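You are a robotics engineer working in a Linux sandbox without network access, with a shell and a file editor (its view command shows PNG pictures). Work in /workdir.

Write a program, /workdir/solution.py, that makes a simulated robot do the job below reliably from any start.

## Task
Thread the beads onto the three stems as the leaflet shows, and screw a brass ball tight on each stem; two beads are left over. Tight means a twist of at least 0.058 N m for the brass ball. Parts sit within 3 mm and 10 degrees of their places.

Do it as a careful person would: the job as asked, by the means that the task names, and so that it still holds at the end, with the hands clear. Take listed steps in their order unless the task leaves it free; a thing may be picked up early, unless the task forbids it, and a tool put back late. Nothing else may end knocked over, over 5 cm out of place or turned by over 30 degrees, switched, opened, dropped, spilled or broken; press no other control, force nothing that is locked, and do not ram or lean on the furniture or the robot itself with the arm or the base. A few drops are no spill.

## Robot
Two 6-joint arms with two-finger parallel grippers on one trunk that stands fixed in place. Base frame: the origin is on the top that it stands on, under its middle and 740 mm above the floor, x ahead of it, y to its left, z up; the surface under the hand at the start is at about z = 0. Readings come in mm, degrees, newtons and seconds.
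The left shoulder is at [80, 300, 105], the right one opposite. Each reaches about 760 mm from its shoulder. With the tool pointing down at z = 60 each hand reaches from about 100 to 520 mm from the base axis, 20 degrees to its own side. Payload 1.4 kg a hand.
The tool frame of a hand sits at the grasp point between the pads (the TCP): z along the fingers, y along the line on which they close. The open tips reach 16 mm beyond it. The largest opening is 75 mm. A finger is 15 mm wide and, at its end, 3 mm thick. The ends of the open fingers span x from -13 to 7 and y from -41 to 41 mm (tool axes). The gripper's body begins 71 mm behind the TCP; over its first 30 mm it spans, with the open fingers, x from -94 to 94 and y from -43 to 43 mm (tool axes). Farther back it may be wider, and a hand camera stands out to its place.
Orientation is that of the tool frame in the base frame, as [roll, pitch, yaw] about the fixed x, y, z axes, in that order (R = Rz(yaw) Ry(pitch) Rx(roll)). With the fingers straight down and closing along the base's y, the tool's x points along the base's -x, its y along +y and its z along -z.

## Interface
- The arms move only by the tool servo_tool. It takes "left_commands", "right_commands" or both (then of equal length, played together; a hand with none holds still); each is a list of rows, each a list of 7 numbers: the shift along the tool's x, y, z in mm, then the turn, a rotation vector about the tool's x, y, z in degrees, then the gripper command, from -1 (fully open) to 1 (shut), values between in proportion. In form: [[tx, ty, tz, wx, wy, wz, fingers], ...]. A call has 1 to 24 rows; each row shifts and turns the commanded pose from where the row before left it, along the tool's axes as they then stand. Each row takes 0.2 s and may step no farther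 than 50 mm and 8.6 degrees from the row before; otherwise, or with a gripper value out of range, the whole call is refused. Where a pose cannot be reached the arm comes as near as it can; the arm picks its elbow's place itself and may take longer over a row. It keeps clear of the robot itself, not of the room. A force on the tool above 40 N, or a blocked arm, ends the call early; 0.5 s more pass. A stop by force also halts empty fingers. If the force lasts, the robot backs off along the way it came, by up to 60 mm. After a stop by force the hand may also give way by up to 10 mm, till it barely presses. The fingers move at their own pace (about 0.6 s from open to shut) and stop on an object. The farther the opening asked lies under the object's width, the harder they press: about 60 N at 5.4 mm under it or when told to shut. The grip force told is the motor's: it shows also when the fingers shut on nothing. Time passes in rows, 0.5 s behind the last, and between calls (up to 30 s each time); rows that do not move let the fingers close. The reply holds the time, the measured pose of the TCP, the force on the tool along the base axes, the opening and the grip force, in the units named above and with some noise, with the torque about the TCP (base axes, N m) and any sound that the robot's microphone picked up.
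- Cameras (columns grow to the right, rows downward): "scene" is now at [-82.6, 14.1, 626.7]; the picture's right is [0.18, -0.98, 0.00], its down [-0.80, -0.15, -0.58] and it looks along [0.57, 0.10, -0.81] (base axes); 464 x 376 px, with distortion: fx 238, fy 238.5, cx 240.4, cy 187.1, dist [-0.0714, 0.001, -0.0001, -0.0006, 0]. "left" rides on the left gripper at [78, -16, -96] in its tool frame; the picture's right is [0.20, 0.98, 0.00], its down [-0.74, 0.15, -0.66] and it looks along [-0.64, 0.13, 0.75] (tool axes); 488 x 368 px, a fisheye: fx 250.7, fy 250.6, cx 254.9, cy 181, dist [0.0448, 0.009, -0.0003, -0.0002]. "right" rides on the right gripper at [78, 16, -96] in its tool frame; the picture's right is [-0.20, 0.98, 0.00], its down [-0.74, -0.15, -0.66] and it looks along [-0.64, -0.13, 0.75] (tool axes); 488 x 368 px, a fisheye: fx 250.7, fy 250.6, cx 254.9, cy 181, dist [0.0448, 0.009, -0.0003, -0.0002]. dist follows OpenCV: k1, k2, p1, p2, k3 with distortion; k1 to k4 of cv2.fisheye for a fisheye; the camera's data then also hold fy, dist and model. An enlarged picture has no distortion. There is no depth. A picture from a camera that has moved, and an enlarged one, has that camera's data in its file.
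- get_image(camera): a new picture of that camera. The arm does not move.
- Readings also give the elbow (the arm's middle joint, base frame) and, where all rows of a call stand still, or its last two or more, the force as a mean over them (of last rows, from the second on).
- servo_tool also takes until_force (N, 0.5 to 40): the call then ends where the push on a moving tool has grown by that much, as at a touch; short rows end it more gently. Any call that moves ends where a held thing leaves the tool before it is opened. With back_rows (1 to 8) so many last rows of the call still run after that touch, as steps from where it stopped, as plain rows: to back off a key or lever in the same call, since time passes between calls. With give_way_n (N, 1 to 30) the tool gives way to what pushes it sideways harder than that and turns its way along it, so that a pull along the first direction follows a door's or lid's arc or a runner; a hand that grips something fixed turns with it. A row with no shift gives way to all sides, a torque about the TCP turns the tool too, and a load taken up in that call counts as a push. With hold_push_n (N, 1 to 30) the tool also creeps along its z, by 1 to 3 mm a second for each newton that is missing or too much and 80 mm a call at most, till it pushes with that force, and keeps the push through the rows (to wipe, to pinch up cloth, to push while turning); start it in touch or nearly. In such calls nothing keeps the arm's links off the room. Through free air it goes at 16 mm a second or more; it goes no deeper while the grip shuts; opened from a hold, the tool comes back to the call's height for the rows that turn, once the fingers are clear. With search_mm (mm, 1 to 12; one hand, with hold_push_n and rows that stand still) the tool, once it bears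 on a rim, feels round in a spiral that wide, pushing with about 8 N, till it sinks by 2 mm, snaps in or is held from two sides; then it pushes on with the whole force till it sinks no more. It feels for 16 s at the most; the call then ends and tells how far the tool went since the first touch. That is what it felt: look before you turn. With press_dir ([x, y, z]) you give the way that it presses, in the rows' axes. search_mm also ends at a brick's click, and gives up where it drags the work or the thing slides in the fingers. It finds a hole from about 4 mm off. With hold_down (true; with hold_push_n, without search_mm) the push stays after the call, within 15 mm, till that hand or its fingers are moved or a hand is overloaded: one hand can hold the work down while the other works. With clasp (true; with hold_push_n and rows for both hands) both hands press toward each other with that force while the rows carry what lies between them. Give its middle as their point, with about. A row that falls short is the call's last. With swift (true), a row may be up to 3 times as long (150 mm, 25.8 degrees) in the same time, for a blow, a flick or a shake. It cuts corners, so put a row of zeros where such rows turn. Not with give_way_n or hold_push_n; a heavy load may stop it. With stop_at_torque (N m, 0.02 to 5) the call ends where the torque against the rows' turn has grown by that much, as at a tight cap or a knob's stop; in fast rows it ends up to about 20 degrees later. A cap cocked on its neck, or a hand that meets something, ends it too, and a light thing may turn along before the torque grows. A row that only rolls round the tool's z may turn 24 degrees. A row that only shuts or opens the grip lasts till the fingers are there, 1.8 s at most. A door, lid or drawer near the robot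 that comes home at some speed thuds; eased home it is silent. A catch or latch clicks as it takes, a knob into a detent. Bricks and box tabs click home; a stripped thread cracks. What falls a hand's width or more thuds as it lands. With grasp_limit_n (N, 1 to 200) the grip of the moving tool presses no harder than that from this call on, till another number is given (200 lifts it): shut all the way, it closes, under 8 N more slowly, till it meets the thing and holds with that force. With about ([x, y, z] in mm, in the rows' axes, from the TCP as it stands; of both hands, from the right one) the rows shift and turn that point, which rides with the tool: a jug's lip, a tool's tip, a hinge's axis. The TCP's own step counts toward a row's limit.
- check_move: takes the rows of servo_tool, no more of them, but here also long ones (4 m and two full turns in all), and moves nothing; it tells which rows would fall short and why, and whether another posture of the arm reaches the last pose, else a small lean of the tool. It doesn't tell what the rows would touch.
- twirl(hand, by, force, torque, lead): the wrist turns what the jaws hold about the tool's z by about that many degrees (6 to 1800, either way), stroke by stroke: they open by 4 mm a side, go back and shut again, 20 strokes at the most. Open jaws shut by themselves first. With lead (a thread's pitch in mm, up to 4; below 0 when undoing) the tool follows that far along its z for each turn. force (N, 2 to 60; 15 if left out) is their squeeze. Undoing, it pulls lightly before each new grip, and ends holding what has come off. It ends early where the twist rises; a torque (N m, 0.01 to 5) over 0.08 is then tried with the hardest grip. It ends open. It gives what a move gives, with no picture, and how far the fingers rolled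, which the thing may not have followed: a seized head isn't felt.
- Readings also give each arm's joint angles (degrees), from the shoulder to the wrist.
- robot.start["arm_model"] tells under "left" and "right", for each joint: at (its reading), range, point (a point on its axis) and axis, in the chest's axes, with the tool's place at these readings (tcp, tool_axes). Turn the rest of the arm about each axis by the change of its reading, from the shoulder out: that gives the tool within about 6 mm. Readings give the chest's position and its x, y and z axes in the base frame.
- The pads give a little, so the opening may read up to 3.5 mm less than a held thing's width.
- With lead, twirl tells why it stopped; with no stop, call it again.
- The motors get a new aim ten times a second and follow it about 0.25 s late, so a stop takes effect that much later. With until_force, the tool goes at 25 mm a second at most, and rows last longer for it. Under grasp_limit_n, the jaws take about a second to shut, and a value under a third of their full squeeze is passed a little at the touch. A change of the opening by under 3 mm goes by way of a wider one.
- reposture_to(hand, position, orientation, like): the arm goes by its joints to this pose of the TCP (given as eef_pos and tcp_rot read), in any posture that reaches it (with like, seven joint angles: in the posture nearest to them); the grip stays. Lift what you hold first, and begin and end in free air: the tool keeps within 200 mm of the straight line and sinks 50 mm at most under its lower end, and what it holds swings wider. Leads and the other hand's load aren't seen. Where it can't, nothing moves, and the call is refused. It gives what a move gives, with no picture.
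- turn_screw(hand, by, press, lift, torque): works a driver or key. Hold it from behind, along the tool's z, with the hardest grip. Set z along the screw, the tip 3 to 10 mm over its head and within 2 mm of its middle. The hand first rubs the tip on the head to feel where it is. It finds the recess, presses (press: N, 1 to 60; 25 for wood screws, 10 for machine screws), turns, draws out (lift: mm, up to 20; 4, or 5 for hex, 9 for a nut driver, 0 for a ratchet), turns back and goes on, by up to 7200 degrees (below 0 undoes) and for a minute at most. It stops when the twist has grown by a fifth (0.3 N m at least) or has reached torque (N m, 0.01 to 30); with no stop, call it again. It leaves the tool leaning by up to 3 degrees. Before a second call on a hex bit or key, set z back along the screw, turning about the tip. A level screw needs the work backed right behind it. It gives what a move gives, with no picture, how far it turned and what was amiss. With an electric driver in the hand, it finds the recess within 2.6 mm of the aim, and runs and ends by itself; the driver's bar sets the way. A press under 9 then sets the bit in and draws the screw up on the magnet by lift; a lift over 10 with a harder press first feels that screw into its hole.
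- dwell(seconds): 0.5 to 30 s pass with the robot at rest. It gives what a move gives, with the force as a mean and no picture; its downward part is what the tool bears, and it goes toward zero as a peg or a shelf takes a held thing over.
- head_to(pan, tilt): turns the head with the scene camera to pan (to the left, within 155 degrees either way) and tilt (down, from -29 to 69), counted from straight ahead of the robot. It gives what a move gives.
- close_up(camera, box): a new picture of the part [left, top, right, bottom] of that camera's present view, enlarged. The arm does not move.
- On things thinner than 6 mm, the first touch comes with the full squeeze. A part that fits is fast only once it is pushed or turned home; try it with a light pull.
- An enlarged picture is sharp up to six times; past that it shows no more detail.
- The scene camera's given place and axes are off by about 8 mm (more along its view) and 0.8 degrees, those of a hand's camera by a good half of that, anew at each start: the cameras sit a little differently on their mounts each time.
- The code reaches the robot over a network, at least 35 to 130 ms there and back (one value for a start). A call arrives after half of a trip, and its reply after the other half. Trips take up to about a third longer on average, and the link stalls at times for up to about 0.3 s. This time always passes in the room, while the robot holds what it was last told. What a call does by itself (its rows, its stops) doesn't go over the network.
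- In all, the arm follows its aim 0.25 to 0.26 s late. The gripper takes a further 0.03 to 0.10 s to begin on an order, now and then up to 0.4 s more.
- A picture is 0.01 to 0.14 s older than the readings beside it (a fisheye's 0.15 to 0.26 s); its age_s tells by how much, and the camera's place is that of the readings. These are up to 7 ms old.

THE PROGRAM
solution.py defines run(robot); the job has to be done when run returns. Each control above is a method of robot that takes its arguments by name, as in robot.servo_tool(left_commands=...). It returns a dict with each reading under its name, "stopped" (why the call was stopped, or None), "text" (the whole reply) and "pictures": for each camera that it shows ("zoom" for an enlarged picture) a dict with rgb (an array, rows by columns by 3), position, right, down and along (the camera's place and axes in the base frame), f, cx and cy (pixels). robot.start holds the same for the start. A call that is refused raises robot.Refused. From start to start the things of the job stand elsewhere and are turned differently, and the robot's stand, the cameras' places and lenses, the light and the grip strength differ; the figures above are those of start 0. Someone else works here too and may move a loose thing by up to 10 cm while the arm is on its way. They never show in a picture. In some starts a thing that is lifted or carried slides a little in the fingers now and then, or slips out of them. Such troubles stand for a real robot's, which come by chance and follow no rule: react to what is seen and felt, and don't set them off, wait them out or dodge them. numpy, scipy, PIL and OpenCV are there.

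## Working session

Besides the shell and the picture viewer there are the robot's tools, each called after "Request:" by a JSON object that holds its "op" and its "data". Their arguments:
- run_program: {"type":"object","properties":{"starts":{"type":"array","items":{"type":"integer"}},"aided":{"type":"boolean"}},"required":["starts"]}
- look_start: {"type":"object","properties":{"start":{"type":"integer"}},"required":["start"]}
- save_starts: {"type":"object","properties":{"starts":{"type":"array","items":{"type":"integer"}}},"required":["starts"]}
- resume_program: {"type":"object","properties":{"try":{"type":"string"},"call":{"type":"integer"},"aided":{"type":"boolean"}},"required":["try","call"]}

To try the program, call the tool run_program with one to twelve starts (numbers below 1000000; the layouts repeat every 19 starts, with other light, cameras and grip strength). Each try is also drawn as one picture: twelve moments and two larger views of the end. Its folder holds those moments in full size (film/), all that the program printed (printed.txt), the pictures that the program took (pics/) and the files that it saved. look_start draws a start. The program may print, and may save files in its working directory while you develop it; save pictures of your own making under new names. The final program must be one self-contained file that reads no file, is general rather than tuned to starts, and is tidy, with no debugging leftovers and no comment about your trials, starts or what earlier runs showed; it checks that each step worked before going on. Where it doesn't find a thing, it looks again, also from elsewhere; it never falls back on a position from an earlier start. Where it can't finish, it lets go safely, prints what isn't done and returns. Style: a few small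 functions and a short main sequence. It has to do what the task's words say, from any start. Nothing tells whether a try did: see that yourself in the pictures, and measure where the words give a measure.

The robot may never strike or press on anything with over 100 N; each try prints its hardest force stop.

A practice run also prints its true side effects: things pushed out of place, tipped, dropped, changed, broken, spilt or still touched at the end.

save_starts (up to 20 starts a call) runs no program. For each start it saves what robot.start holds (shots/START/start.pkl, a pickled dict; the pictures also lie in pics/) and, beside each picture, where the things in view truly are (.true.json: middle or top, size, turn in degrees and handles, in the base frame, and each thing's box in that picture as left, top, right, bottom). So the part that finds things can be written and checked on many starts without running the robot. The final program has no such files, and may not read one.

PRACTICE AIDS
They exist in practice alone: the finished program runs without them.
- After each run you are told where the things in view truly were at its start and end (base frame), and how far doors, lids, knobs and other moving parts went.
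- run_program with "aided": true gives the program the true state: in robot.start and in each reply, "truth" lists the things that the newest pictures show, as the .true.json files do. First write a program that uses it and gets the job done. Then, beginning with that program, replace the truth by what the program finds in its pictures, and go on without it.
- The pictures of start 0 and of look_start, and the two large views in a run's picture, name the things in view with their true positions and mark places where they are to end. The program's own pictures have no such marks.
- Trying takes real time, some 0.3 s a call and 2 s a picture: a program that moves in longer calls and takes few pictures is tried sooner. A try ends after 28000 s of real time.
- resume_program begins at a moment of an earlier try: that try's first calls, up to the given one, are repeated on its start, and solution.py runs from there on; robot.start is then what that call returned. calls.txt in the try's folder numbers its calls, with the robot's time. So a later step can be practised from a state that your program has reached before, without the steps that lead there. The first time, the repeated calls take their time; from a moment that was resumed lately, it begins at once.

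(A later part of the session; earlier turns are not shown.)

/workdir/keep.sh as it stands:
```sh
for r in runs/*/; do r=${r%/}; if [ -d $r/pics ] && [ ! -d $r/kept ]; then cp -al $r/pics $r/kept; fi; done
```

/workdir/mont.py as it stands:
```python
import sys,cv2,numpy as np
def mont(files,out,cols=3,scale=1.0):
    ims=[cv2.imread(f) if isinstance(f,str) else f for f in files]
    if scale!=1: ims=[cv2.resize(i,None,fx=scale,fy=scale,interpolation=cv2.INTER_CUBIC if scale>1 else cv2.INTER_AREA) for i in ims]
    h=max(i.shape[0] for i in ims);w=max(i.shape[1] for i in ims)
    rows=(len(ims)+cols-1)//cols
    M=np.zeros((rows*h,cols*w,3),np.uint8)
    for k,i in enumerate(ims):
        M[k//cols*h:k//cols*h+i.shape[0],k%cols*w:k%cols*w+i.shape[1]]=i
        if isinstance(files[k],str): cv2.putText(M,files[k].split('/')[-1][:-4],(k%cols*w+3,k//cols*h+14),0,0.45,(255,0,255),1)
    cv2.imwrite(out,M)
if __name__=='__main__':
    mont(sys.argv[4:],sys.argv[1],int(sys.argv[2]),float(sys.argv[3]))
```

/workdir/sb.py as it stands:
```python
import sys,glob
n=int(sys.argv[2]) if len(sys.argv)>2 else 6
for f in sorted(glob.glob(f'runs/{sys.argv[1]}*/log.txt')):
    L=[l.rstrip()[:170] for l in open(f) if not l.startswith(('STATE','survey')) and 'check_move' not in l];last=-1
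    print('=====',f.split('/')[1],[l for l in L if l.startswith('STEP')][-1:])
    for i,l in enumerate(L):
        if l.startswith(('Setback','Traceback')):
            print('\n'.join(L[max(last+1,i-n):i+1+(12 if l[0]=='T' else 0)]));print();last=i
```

```bash
cd /workdir && export OMP_NUM_THREADS=1 OPENBLAS_NUM_THREADS=1 && sh keep.sh; python3 sb.py 040 30 | cut -c1-220 | head -120; grep -n -i "force" runs/040_start318/calls.txt | head
```

```text
===== 040_start315 ['STEP 21_0 stand_clear () t 1942.4 call 1025 05:37:11']
===== 040_start316 ['STEP 21_0 stand_clear () t 2042.0 call 997 05:39:36']
   fit 113 base [ 1. nan nan nan] [ 0.18 -0.46  0.21]
   TRUE hand ('white', 'disc') depth 1.8 across [ 0.32 -0.42  0.56] tilt 0 1
   fit 114 in hand 65 [ 3.02  0.08 12.91] moved [ 0.08  0.   -0.07] 0.4
   tilt 0.6 gap 8.1
   nudge [-2.83 -1.84  0.  ]
   nudge [1.09 0.68 1.06]
   nudge [0.78 1.13 1.16]
   nudge [1.2  0.57 1.26]
   nudge [-0.38  0.13  1.42]
   lowered -0.7102990007696519 -0.1289845886982397
   lowered -0.7102990007696519 -0.1289845886982397
   TRUE hand ('white', 'disc') depth 1.5 across [0.33 0.06 0.53] tilt 4 5
   fit 115 in hand 53 [ 2.99  0.08 12.88] moved [-0.03 -0.   -0.02] 0.2
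   threaded [ -1.91  -0.3  -12.68] 4.6
   fit 116 on stem 70 [-1.05  0.03  0.69]
STEP 14_0 put_on_stem (('orange', 'round'), 2) t 788.8 call 502 05:05:55
  plan [416.69 286.86   8.7 ] 0 left 11.8 [30. 25.] [ 1.5  0.  10.3] 34.6 [0. 0. 0.] lack 0
   fit 117 look 1 [-1.92 -0.04 -3.17] 2 [('orange round', 67), ('brass ball', 4)]
   TRUE look ('orange', 'round') depth -0.8 across [2.64 1.44 2.9 ] tilt 180 2
  plan [416.56 286.78   8.7 ] 0 left 6.8 [29. 25.] [ 1.5 -0.  10.3] 34.6 [-1.79  0.03 -3.17] lack 0
   nudge [0.63 0.99 0.29]
   nudge [ 0.63  0.99 -4.71]
   nudge [ 0.32  0.47 -0.01]
   shut round 19.5 15.3
   TRUE hand ('orange', 'round') depth 0.2 across [1.49 1.29 3.3 ] tilt 180 2
   fit 118 in hand 73 [ 0.27  0.24 11.71] moved [-0.77 -0.01  1.19] 1.6
  hover [-60.  25.]
   fit 119 base [0.67  nan  nan  nan] [-0.06  0.27 -0.43]
   fit 120 base [0.68  nan  nan  nan] [-0.08  0.25 -0.42]
   fit 121 base [0.42  nan  nan  nan] [ 2.46  0.49 -0.55]
Setback: the base is not where it was

===== 040_start318 ['STEP 21_0 stand_clear () t 2045.9 call 1036 05:40:17']
   TRUE hand ('blue', 'cube') depth 3.0 across [1.23 0.85 1.42] tilt 3 175
   fit 102 in hand 38 [2.33 0.03 7.4 ] moved [ 0.16  0.   -0.27] 0.2
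   threaded [-2.25 -0.61 -0.99] 175.2
  hover [-0. 23.]
   fit 103 base [1.    nan  nan 0.76] [ 0.09 -0.87  0.13]
   fit 104 base [1.    nan  nan 0.75] [0.21 0.14 0.42]
   TRUE hand ('blue', 'cube') depth 4.4 across [ 0.29 -0.33  0.52] tilt 2 180
   fit 105 in hand 38 [2.35 0.16 7.4 ] moved [ 0.01  0.13 -0.01] 0.1
   tilt 179.6 gap 6.0
   nudge [-1.72  0.19  0.  ]
   nudge [-0.48 -0.35  0.01]
   lowered 13.507029481328047 1.855130624709693
   lowered 13.507029481328047 1.855130624709693
   TRUE hand ('blue', 'cube') depth 3.2 across [0.83 0.62 1.  ] tilt 2 176
   fit 106 in hand 40 [2.34 0.05 7.42] moved [-0.01 -0.11  0.02] 0.1
   threaded [-1.92 -0.28 -0.5 ] 176.3
  hover [-0. 23.]
   fit 107 base [1.    nan  nan 0.77] [ 0.17 -0.23 -0.41]
   fit 108 base [1.    nan  nan 0.73] [-0.26 -0.02 -0.26]
   TRUE hand ('blue', 'cube') depth 4.8 across [ 0.3  -0.17  0.51] tilt 2 180
   fit 109 in hand 39 [2.44 0.16 7.29] moved [ 0.1   0.11 -0.13] 0.1
   tilt 179.8 gap 8.4
   nudge [ 1.71 -0.36  0.  ]
   nudge [ 1.51 -0.37  0.2 ]
   nudge [-0.52 -0.1   0.13]
   lowered 13.758340184751546 2.085852374307312
   lowered 13.758340184751546 2.085852374307312
   TRUE hand ('blue', 'cube') depth 3.9 across [1.45 0.82 1.89] tilt 1 177
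   fit 110 in hand 41 [2.59 0.16 7.07] moved [ 0.16 -0.   -0.22] 0.0
   threaded [ 1.03 -0.41 -0.09] 177.4
Setback: the blue cube doesn't go onto its stem
```

```bash
cd /workdir && ls runs/040_start318 | head -20; grep -n -i "stopped" runs/040_start318/*.txt | head -20
```

```text
calls.pkl
calls.txt
film
film.png
fits
kept
log.txt
looks.pkl
pics
printed.txt
solution.py
states
runs/040_start318/log.txt:400:   stopped: stopped in row 1 (right hand): the force on the tool passed its limit at 40 N (the readings are from after the stop); the commanded pose is now the measured one
runs/040_start318/log.txt:626:   stopped: stopped in row 6 (right hand): the torque grew by the amount asked; the commanded pose is now the measured one
runs/040_start318/log.txt:630:   stopped: stopped in row 3 (right hand): the torque grew by the amount asked; the commanded pose is now the measured one
runs/040_start318/log.txt:720:   stopped: stopped in row 5 (right hand): the torque grew by the amount asked; the commanded pose is now the measured one
runs/040_start318/log.txt:724:   stopped: stopped in row 3 (right hand): the torque grew by the amount asked; the commanded pose is now the measured one
runs/040_start318/log.txt:813:   stopped: stopped in row 5 (right hand): the torque grew by the amount asked; the commanded pose is now the measured one
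runs/040_start318/log.txt:817:   stopped: stopped in row 3 (right hand): the torque grew by the amount asked; the commanded pose is now the measured one
```

```bash
cd /workdir && sed -n 365,470p runs/040_start318/log.txt | cut -c1-200
```

```text
   TRUE hand ('blue', 'cube') depth 4.4 across [ 0.29 -0.33  0.52] tilt 2 180
   fit 105 in hand 38 [2.35 0.16 7.4 ] moved [ 0.01  0.13 -0.01] 0.1
   tilt 179.6 gap 6.0
   nudge [-1.72  0.19  0.  ]
   nudge [-0.48 -0.35  0.01]
   lowered 13.507029481328047 1.855130624709693
   lowered 13.507029481328047 1.855130624709693
   TRUE hand ('blue', 'cube') depth 3.2 across [0.83 0.62 1.  ] tilt 2 176
   fit 106 in hand 40 [2.34 0.05 7.42] moved [-0.01 -0.11  0.02] 0.1
   threaded [-1.92 -0.28 -0.5 ] 176.3
  hover [-0. 23.]
   fit 107 base [1.    nan  nan 0.77] [ 0.17 -0.23 -0.41]
   fit 108 base [1.    nan  nan 0.73] [-0.26 -0.02 -0.26]
   TRUE hand ('blue', 'cube') depth 4.8 across [ 0.3  -0.17  0.51] tilt 2 180
   fit 109 in hand 39 [2.44 0.16 7.29] moved [ 0.1   0.11 -0.13] 0.1
   tilt 179.8 gap 8.4
   nudge [ 1.71 -0.36  0.  ]
   nudge [ 1.51 -0.37  0.2 ]
   nudge [-0.52 -0.1   0.13]
   lowered 13.758340184751546 2.085852374307312
   lowered 13.758340184751546 2.085852374307312
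   TRUE hand ('blue', 'cube') depth 3.9 across [1.45 0.82 1.89] tilt 1 177
   fit 110 in hand 41 [2.59 0.16 7.07] moved [ 0.16 -0.   -0.22] 0.0
   threaded [ 1.03 -0.41 -0.09] 177.4
Setback: the blue cube doesn't go onto its stem
STEP 11_1 put_on_stem (('blue', 'cube'), 2) t 745.3 call 474 05:06:11
   fit 111 scene base [0.99  nan  nan 0.71] [ 6.   -1.46  0.   -0.   -0.   -0.01]
survey [ 310.99 -137.49    0.  ] [ 0.    0.   -0.27] 8 [(('teal', 'double-cone'), array([252.,  -3.,  21.]), 46, 0), (('red', 'barrel'), array([ 250., -382.,   24.]), 51, 0), (('orange', 'round'), arr
  set down on end [ 130. -105.   11.] 165 [70.  8.]
   nudge [0.58 1.39 0.48]
   nudge [ 0.58  1.39 -4.52]
   nudge [ 0.68  1.4  -1.54]
   nudge [-0.01  1.5  -1.45]
   nudge [ 0.42  1.08 -1.41]
   nudge [ 0.79  0.88 -1.31]
   stopped: stopped in row 1 (right hand): the force on the tool passed its limit at 40 N (the readings are from after the stop); the commanded pose is now the measured one
   fit 113 on stem 1 [ -2.65  -1.24 -12.09]
   fit 114 on stem 14 [ -0.56  -3.47 -13.66]
  plan [ 130.  -105.     7.9] 0 right 8.1 [-0. 20.] [ 0.   0.  11.6] 29.8 [0. 0. 0.] lack 0
   fit 115 look 1 [-0.81  2.23  0.28] 3 [('blue cube', 62)]
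   TRUE look ('blue', 'cube') depth 1.2 across [ 0.69 -0.97  0.73] tilt 0 3
   check_move right hand would fall short: row 19, 20 (row 19: the arm would meet the robot's body; short by 16.0 mm and 0.0 degrees; no clear posture reaches the last pose from here; it does with the
  plan [ 129.76 -104.59    7.9 ] 0 right 8.2 [161.  20.] [ 0.   0.  11.6] 29.8 [-0.57  1.82  0.28] lack 0
   fit 116 look 1 [ 2.69  0.3  -0.02] 3 [('blue cube', 82)]
   TRUE look ('blue', 'cube') depth 1.1 across [-1.13  0.12  0.92] tilt 0 3
  plan [ 130.03 -104.46    7.9 ] 0 right 3.4 [159.  20.] [ 0.  -0.  11.6] 29.8 [ 2.42  0.17 -0.02] lack 0
   nudge [0.28 1.24 0.98]
   nudge [ 0.28  1.24 -4.02]
   nudge [-0.13  0.42 -0.11]
   shut cube 15.6 16.9
   TRUE hand ('blue', 'cube') depth 5.1 across [-0.95 -0.26  1.  ] tilt 0 178
   fit 117 in hand 45 [0.58 0.19 8.18] moved [ 0.8   0.54 -3.61] 178.0
  hover [-0. 22.]
   fit 118 base [0.99  nan  nan 0.72] [-0.24  1.72  0.48]
   fit 119 base [1.    nan  nan 0.73] [-0.11  0.11 -0.25]
   TRUE hand ('blue', 'cube') depth 4.2 across [ 0.09 -0.39  0.23] tilt 2 179
   fit 120 in hand 43 [0.58 0.2  8.16] moved [ 0.    0.   -0.02] 0.4
   tilt 179.1 gap 6.3
   nudge [ 0.06 -0.93  0.  ]
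   nudge [0.37 0.15 0.36]
   lowered 14.00429453419953 2.0437784160258823
   lowered 14.00429453419953 2.0437784160258823
   TRUE hand ('blue', 'cube') depth 4.0 across [ 1.2  -0.7   1.84] tilt 1 177
   fit 121 in hand 44 [0.61 0.21 8.05] moved [ 0.03  0.01 -0.11] 0.1
   threaded [-1.3   0.91  0.1 ] 176.6
  hover [-0. 22.]
   fit 122 base [1.    nan  nan 0.73] [-0.31 -0.39 -0.2 ]
   fit 123 base [1.    nan  nan 0.75] [ 0.86 -0.93  0.32]
   TRUE hand ('blue', 'cube') depth 4.6 across [0.11 0.33 0.09] tilt 2 180
   fit 124 in hand 40 [0.56 0.2  8.12] moved [-0.04 -0.01  0.07] 0.2
   tilt 179.5 gap 6.6
   nudge [-2.33 -0.    0.  ]
   nudge [-0.74 -0.17 -0.36]
   nudge [ 1.61  0.6  -0.01]
   nudge [1.3  0.7  0.09]
   nudge [0.55 0.58 0.11]
   lowered 0.3574135956281168 -0.07133903331095093
   lowered 0.3574135956281168 -0.07133903331095093
   TRUE hand ('blue', 'cube') depth 1.8 across [0.61 0.02 0.77] tilt 4 175
   fit 125 in hand 38 [-1.13  0.12 10.07] moved [-1.69 -0.08  1.95] 1.1
   threaded [ -2.11  -0.17 -15.05] 174.8
   fit 126 on stem 58 [-0.47 -0.04 -0.55]
STEP 12_0 put_on_stem (('yellow', 'round'), 2) t 859.3 call 557 05:09:21
  plan [ 303.18 -327.57   20.7 ] 0 right 6.8 [ 0. 20.] [ 1.5  0.  10.3] 34.6 [0. 0. 0.] lack 0
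   fit 127 look 1 [-2.4   0.05  0.88] 1 [('yellow round', 92), ('brass ball', -2)]
   TRUE look ('yellow', 'round') depth 1.7 across [0.8  0.06 0.68] tilt 0 1
  plan [ 302.91 -327.51   20.7 ] 0 right 2.5 [ 3. 20.] [ 1.5  0.  10.3] 34.6 [-2.13 -0.01  0.88] lack 0
   nudge [ 0.58 -0.22 -0.11]
   nudge [ 0.58 -0.22 -5.11]
   nudge [ 0.5   0.52 -0.44]
   shut round 19.9 13.4
   TRUE hand ('yellow', 'round') depth 1.7 across [0.46 0.95 0.5 ] tilt 1 178
   fit 128 in hand 53 [ 1.88  0.17 11.01] moved [ 0.72 -0.32  0.11] 177.7
  hover [20. 20.]
   fit 129 base [0.96  nan  nan 0.67] [-0.02 -0.32  0.18]
   fit 130 base [0.99  nan  nan 0.72] [ 0.03  0.07 -0.29]
   TRUE hand ('yellow', 'round') depth 0.2 across [0.33 0.14 0.49] tilt 1 180
   fit 131 in hand 69 [ 1.08 -0.   11.94] moved [-0.8  -0.18  0.93] 0.6
   tilt 179.7 gap 6.1
   nudge [-1.14 -0.01  0.  ]
   nudge [ 0.03 -0.49  0.22]
   lowered -0.6597853052346636 0.004974744372807649
   lowered -0.6597853052346636 0.004974744372807649
   TRUE hand ('yellow', 'round') depth -0.0 across [0.39 0.27 0.51] tilt 5 175
   fit 132 in hand 70 [ 1.17 -0.02 11.96] moved [ 0.09 -0.02  0.02] 0.5
   threaded [ -0.53  -0.65 -14.7 ] 175.0
```

```bash
cd /workdir && grep -n -A45 "Setback: the base is not" runs/040_start316/log.txt | cut -c1-200; ls runs/040_start318/fits | sed -n 95,115p
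```

```text
436:Setback: the base is not where it was
437-STEP 14_1 put_on_stem (('orange', 'round'), 2) t 818.5 call 521 05:06:31
438-   fit 122 scene base [ 1. nan nan nan] [ 8.3  -0.19  0.    0.   -0.   -0.02]
439-survey [319.29 -43.27   0.  ] [ 0.    0.   -0.51] 6 [(('teal', 'double-cone'), array([260.,  92.,  21.]), 47, 0), (('red', 'barrel'), array([ 257., -287.,   24.]), 38, 0), (('brass', 'ball'), arra
440-  set down on end [130. 120.  10.] 0 [-10.  25.]
441-   nudge [-0.66 -0.51  1.48]
442-   nudge [-0.66 -0.51 -3.52]
443-   nudge [ 0.01  0.9  -0.49]
444-   fit 124 on stem -28 [-0.57  2.67  1.41]
445-   fit 125 on stem -24 [-3.75  0.36 -6.32]
446-  plan [130.  120.    8.7] 0 right 8.7 [80. 25.] [ 1.5  0.  10.3] 34.6 [0. 0. 0.] lack 0
447-   fit 126 look 1 [3.68 5.25 4.09] 0 [('orange round', 63), ('brass ball', 3)]
448-   TRUE look ('orange', 'round') depth -0.7 across [-0.98 -3.42 -4.23] tilt 180 0
449-  plan [130.  120.    8.7] 0 right 3.8 [80. 25.] [ 1.5  0.  10.3] 34.6 [3.68 5.25 4.09] lack 0
450-   nudge [1.07 0.7  1.02]
451-   nudge [ 1.07  0.7  -3.98]
452-   nudge [ 0.95 -0.51  0.31]
453-   shut round 19.8 13.5
454-   TRUE hand ('orange', 'round') depth 1.4 across [-1.95 -2.25 -5.08] tilt 179 1
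455-   fit 127 in hand 79 [ 3.51 -0.12  7.71] moved [ 1.84  0.91 -2.16] 1.0
456-  hover [19. 24.]
457-   fit 128 base [ 1. nan nan nan] [-0.67  1.43  0.06]
458-   fit 129 base [ 1. nan nan nan] [-0.23 -0.07  0.13]
459-   TRUE hand ('orange', 'round') depth 0.7 across [0.03 0.53 0.23] tilt 180 0
460-   fit 130 in hand 75 [ 3.74 -0.08  7.43] moved [ 0.23  0.03 -0.28] 0.1
461-   tilt 0.2 gap 7.6
462-   nudge [-0.13 -1.83  0.  ]
463-   nudge [-0.13  0.63 -0.08]
464-   nudge [-0.14  0.79 -0.29]
465-   nudge [-0.03  0.79 -0.19]
466-   nudge [ 0.06 -0.86  0.09]
467-   lowered -0.46346545339289946 -0.0772923912148975
468-   lowered -0.46346545339289946 -0.0772923912148975
469-   TRUE hand ('orange', 'round') depth 1.0 across [ 0.79 -1.06  0.93] tilt 176 4
470-   fit 131 in hand 67 [ 3.62 -0.02  7.56] moved [-0.12  0.07  0.13] 0.3
471-   threaded [ -1.35   0.54 -14.55] 4.3
472-   fit 132 on stem 62 [-1.03  1.21 -0.62]
473-STEP 15_0 put_on_stem (('brass', 'ball'), 2) t 914.1 call 586 05:08:44
474-  plan [ 488.66 -188.23   15.9 ] 0 right 23.2 [-20.  10.] [ 4.5 -0.  12.9] 31.8 [0. 0. 0.] lack 2.1
475-   fit 133 look 1 [-14.11   6.59  10.17] 0 [('brass ball', 38)]
476-   TRUE look ('brass', 'ball') depth 0.2 across [ 3.27 -2.94  2.6 ] tilt 0 0
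477-  plan [394.79 -19.99  27.9 ] 0 right 10.3 [120.  30.] [-1.5  0.   9. ] 31.8 [-3.    2.9  -1.83] lack 0
478-   fit 134 look 1 [-3.2   2.87 -0.21] 2 [('brass ball', 52)]
479-   TRUE look ('brass', 'ball') depth -3.4 across [ 1.64 -0.23 -1.19] tilt 0 2
480-  plan [391.58 -17.12  27.9 ] 0 right 5.8 [110.  35.] [-1.5 -0.   9. ] 31.8 [ 0.    0.   -0.21] lack 0
481-   nudge [-0.47  2.2   1.92]
095_in_hand.jpg
096_on_stem.jpg
097_look.jpg
098_in_hand.jpg
099_base.jpg
100_base.jpg
101_in_hand.jpg
102_in_hand.jpg
103_base.jpg
104_base.jpg
105_in_hand.jpg
106_in_hand.jpg
107_base.jpg
108_base.jpg
109_in_hand.jpg
110_in_hand.jpg
111_scene_base.jpg
112_plan.jpg
113_on_stem.jpg
114_on_stem.jpg
115_look.jpg
```

```bash
cd /workdir && python3 mont.py v/a.png 3 1 runs/040_start318/fits/105_in_hand.jpg runs/040_start318/fits/106_in_hand.jpg runs/040_start318/fits/117_in_hand.jpg runs/040_start318/fits/124_in_hand.jpg runs/040_start318/fits/125_in_hand.jpg runs/040_start318/fits/126_on_stem.jpg; cat src/c_arm.py; sed -n 505,512p runs/040_start318/calls.txt | cut -c1-200
```

```text
# ---------------------------------------------------------------- arms

BAND = np.array([0.36, 0, 0.96, 0.85, 0.68, 0.67])  # degrees by which friction makes each joint trail its aim
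BAND_BY_REACH, SAG_BY_REACH = np.array([[0, 1.02, 0, 0, 0, 0], [0, 0.14, 0.18, 0, 0, 0]]) / 300  # the same for each mm of reach
JOINTS, SHOULDER = [0, 1, 3, 4, 5, 6], np.eye(6)[1]
LEAST_BEND = 25  # degrees; with a straighter elbow the robot falls short and misjudges forces
OFFSETS, PLAY, FOOT, MOUNT_SHIFT, MOUNT_TURN = slice(0, 6), slice(6, 12), slice(12, 15), slice(15, 18), slice(18, 21)
ERROR_SIGMAS = np.r_[[2.0] * 6, [0.15] * 6, 8, 8, 1.5, [4.0] * 3, [0.5] * 3]
ERROR_DRIFT = np.r_[0.05, [0] * 11, 0.3, 0.3, [0] * 7]  # from one look at the base to the next


def leaning(yaw, lean):
    """Tool orientations whose fingers lean from straight down toward the heading yaw, the camera beneath them."""
    return turn(np.multiply.outer(yaw, UP)) @ turn(np.multiply.outer(180 - np.asarray(lean), Y))


class Arm:
    """One arm: its kinematics, the errors of its readings as learnt from its camera, and its moves."""

    def __init__(self, robot, side):
        self.robot, self.side = robot, side
        model, chest = robot.start["arm_model"][side], np.array(robot.start["chest position"])
        self.zero, self.limits, axes, points = (np.array(model[k], float)[JOINTS] for k in ("at", "range", "axis", "point"))
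        self.axes, self.points = unit(axes), points + chest
        self.limits[2, 0] = LEAST_BEND
        self.twists = np.zeros((6, 4, 4))
        self.twists[:, :3, :3] = np.cross(np.eye(3), self.axes[:, None])
        self.twists[:, :3, 3] = np.cross(self.points, self.axes)
        self.tool_at_zero = frame(model["tcp"] + chest, turn(rotvec(np.transpose(model["tool_axes"]))))
        self.read(robot.start)
        self.aim, self.grip, self.held = self.q, -1.0, None
        self.shunned = []  # tool poses that led to a setback
        self.lens = robot.start["pictures"][side]
        self.nominal_mount = inv(self.forward(self.q)) @ camera_pose(self.lens)
        self.errors, self.spread = np.zeros(len(ERROR_SIGMAS)), np.diag(ERROR_SIGMAS ** 2)

    def links(self, q):
        a = np.radians(q - self.zero)[..., None, None]
        steps = np.eye(4) + np.sin(a) * self.twists + (1 - np.cos(a)) * (self.twists @ self.twists)
        return np.stack(list(itertools.accumulate(np.moveaxis(steps, -3, 0), np.matmul)), -3)

    def forward(self, q):
        return self.links(q)[..., -1, :, :] @ self.tool_at_zero

    def slopes(self, q):
        """The tool's shift in mm and turn in degrees for one degree of each joint."""
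        links = self.links(q)
        axes = (links[..., :3, :3] @ self.axes[:, :, None])[..., 0]
        points = (links[..., :3, :3] @ self.points[:, :, None])[..., 0] + links[..., :3, 3]
        arms = (links[..., -1:, :, :] @ self.tool_at_zero)[..., :3, 3] - points
        return np.swapaxes(np.concatenate([np.radians(np.cross(axes, arms)), axes], -1), -1, -2)

    def inverse(self, poses, q, rounds=20):
        """Joints near q for tool poses, and whether they reach them."""
        weights = np.r_[1, 1, 1, 3, 3, 3]
        for _ in range(rounds):
            now, slopes = self.forward(q), self.slopes(q) * weights[:, None]
            miss = weights * np.concatenate([(poses - now)[..., :3, 3], rotvec((poses @ inv(now))[..., :3, :3])], -1)
            across = np.swapaxes(slopes, -1, -2)
            step = np.linalg.solve(across @ slopes + 0.01 * np.eye(6), across @ miss[..., None])[..., 0]
            q = q + step / np.maximum(np.abs(step).max(-1, keepdims=True) / 25, 1)
            if np.abs(miss).max() < 0.01:
                break
        return q, np.abs(miss).max(-1) < 0.1

    def tool(self, q=None, errors=None):
        """Where the tool truly is, as far as the errors are known."""
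        q, errors = self.q if q is None else q, self.errors if errors is None else errors
        return shifted(self.forward(q + errors[OFFSETS] + errors[PLAY]), errors[FOOT])

    def mount(self, errors=None):
        errors = self.errors if errors is None else errors
        return self.nominal_mount @ frame(errors[MOUNT_SHIFT], turn(errors[MOUNT_TURN]))

    def camera(self, errors=None):
        return self.tool(errors=errors) @ self.mount(errors)

    def joints_for(self, poses, near=None):
        """Joint readings at which the tool truly has these poses, and their margin to the joints' limits."""
        offsets = self.errors[OFFSETS] + self.errors[PLAY]
        if near is None:
            way = poses[..., :3, 3] - 100 * poses[..., :3, 2] - self.points[0]
            heading = np.degrees(np.arctan2(way[..., 1], way[..., 0])) * self.axes[0, 2]
            near = np.array([0, 25, 75, 50, 90, 0]) + np.multiply.outer(heading, np.eye(6)[0])
        q, reached = self.inverse(shifted(poses, -self.errors[FOOT]), near + offsets)
        q = q - offsets
        return q, np.where(reached, np.minimum(q - self.limits[:, 0], self.limits[:, 1] - q).min(-1), -99)

    def limbs(self):
        """Convex solids around the upper arm, the forearm and the hand."""
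        joints = [apply(link, point) for link, point in zip(self.links(self.q), self.points)] + [self.tool()[:3, 3]]
        return [rounded(joints[first:last], radius) for first, last, radius in ((0, 2, 50), (1, 3, 50), (2, 4, 55), (3, 7, 75))]

    def read(self, reply):
        q = np.array(reply[self.side + "_joint angles"])[JOINTS]
        self.q = q + np.linalg.pinv(self.slopes(q)[:3]) @ (reply[self.side + "_eef_pos"] - self.forward(q)[:3, 3])
        self.width, self.force = reply[self.side + "_width"], np.array(reply[self.side + "_ft_force"])
        self.reply = reply  #DEV

    def rows(self, aims):
        """Rows through these joint aims, rounded as the robot takes them, and the commanded pose in which they end."""
        pose, rows = self.forward(self.aim), []
        for goal in self.forward(np.array(aims)):
            step = inv(pose) @ goal
            rows.append([*step[:3, 3].round(1), *rotvec(step[:3, :3]).round(2), self.grip])
            pose = pose @ frame(rows[-1][:3], turn(rows[-1][3:6]))
        return np.array(rows), pose

    def can_follow(self, waypoints):
        """Whether the robot can go through these joint waypoints without meeting itself."""
        steps = np.diff([self.q, *waypoints], axis=0)
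        goals = [q + self.lead(q, np.clip(step / 0.2, -1, 1)) for q, step in zip(waypoints, steps)]
        counts = (24 - len(goals)) * norm(steps, axis=1) // norm(steps, axis=1).sum() + 1
        aims = np.vstack([np.linspace(a, b, int(n) + 1)[1:] for a, b, n in zip([self.aim, *goals], goals, counts)])
        text = self.robot.check_move(**{self.side + "_commands": self.rows(aims)[0].tolist()})["text"]
        if "every row" not in text: print("   check_move", text[:200])  #DEV
        return "fall short" not in text

    def shuns(self, tools):
        return np.any([within(tools, other, 15, 13) for other in self.shunned], axis=0)

    def aim_here(self):
        """Make the robot's commanded pose the present one."""
        pose, like = self.forward(self.q), np.insert(self.q, 2, 0).tolist()
        orientation = Rotation.from_matrix(pose[:3, :3]).as_euler("xyz", degrees=True).tolist()
        with contextlib.suppress(self.robot.Refused):
            reply = self.robot.reposture_to(hand=self.side, position=pose[:3, 3].tolist(), orientation=orientation, like=like)
            self.aim = self.q
            self.read(reply)

    def send(self, aims, **options):
        """Play one row for each set of joint aims; returns why the robot stopped early, if it did."""
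        rows, end = self.rows(aims)
        for first in range(0, len(rows), 24):
            reply = self.robot.servo_tool(**{self.side + "_commands": rows[first:first + 24].tolist()}, **options)
            self.read(reply)
            if reply["stopped"] or "out of reach" in reply["text"]:
                print("   stopped:", reply["stopped"] or [l[50:200] for l in reply["text"].splitlines() if "out of reach" in l])  #DEV
                self.aim = self.q
                self.aim_here()
                return reply["stopped"]
        self.aim = self.inverse(end, aims[-1])[0]

    def reach(self, tools):
        return norm((tools @ [0, 0, -100, 1])[..., :2] - self.points[0, :2], axis=-1)

    def outward(self, tools):
        return unit(((tools @ [0, 0, -100, 1])[..., :3] - self.points[0]) * [1, 1, 0])

    def lead(self, q, way):
        """How far the aims must lie ahead of the joints at q to move them this way (from -1 to 1)."""
        reach = self.reach(self.forward(q))
        return (BAND + reach * BAND_BY_REACH) * way - reach * SAG_BY_REACH

    def creep(self, step):
        """A small step of the joints; a joint that already pulls that way keeps its lead, which is just enough."""
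        lag, lead = self.aim - self.q, self.lead(self.q, np.sign(step))
        lead = np.where(lag * np.sign(step) > 0.7 * np.abs(lead), lag, 0.85 * lead)
        return self.send(self.within_steps([np.where(np.abs(step) > 0.05, self.q + step + lead, self.aim)] * 4))

    def follow(self, waypoints, pace=40, rest=1, **options):
        """Go through joint waypoints at pace mm a row, each joint's aim leading by its friction band."""
        last, aims = self.q, []
        for goal in waypoints:
            fine = self.forward(np.linspace(last, goal, 21))
            rows = 20 * (np.max(apart(fine[:-1], fine[1:]), axis=1) / [pace, 7]).max()
            lead = self.lead(goal, np.clip((goal - last) * len(waypoints) / 0.2, -1, 1))
            aims += list(np.linspace(last, goal, int(rows) + 2)[1:] + lead)
            last = goal
        return self.send(self.within_steps(aims + aims[-1:] * rest), **options)

    def within_steps(self, aims):
        """The same aims, with one put between any two that lie too far apart for a row."""
        rows = self.rows(aims)[0]
        parts = np.maximum(norm(rows[:, :3], axis=1) / 48, norm(rows[:, 3:6], axis=1) / 8.3).astype(int) + 1
        return [q for a, b, n in zip([self.aim, *aims], aims, parts) for q in np.linspace(a, b, n + 1)[1:]]

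    def set_width(self, width, **options):
        self.grip = float(np.clip(1 - width / 37.5, -1, 1))
        return self.send([self.aim], **options)
505 786.2 s servo_tool
506 786.3 s close_up
507 786.7 s check_move
508 787.5 s reposture_to
509 788.3 s servo_tool
510 791.7 s servo_tool
511 791.8 s close_up
512 792.8 s check_move
```

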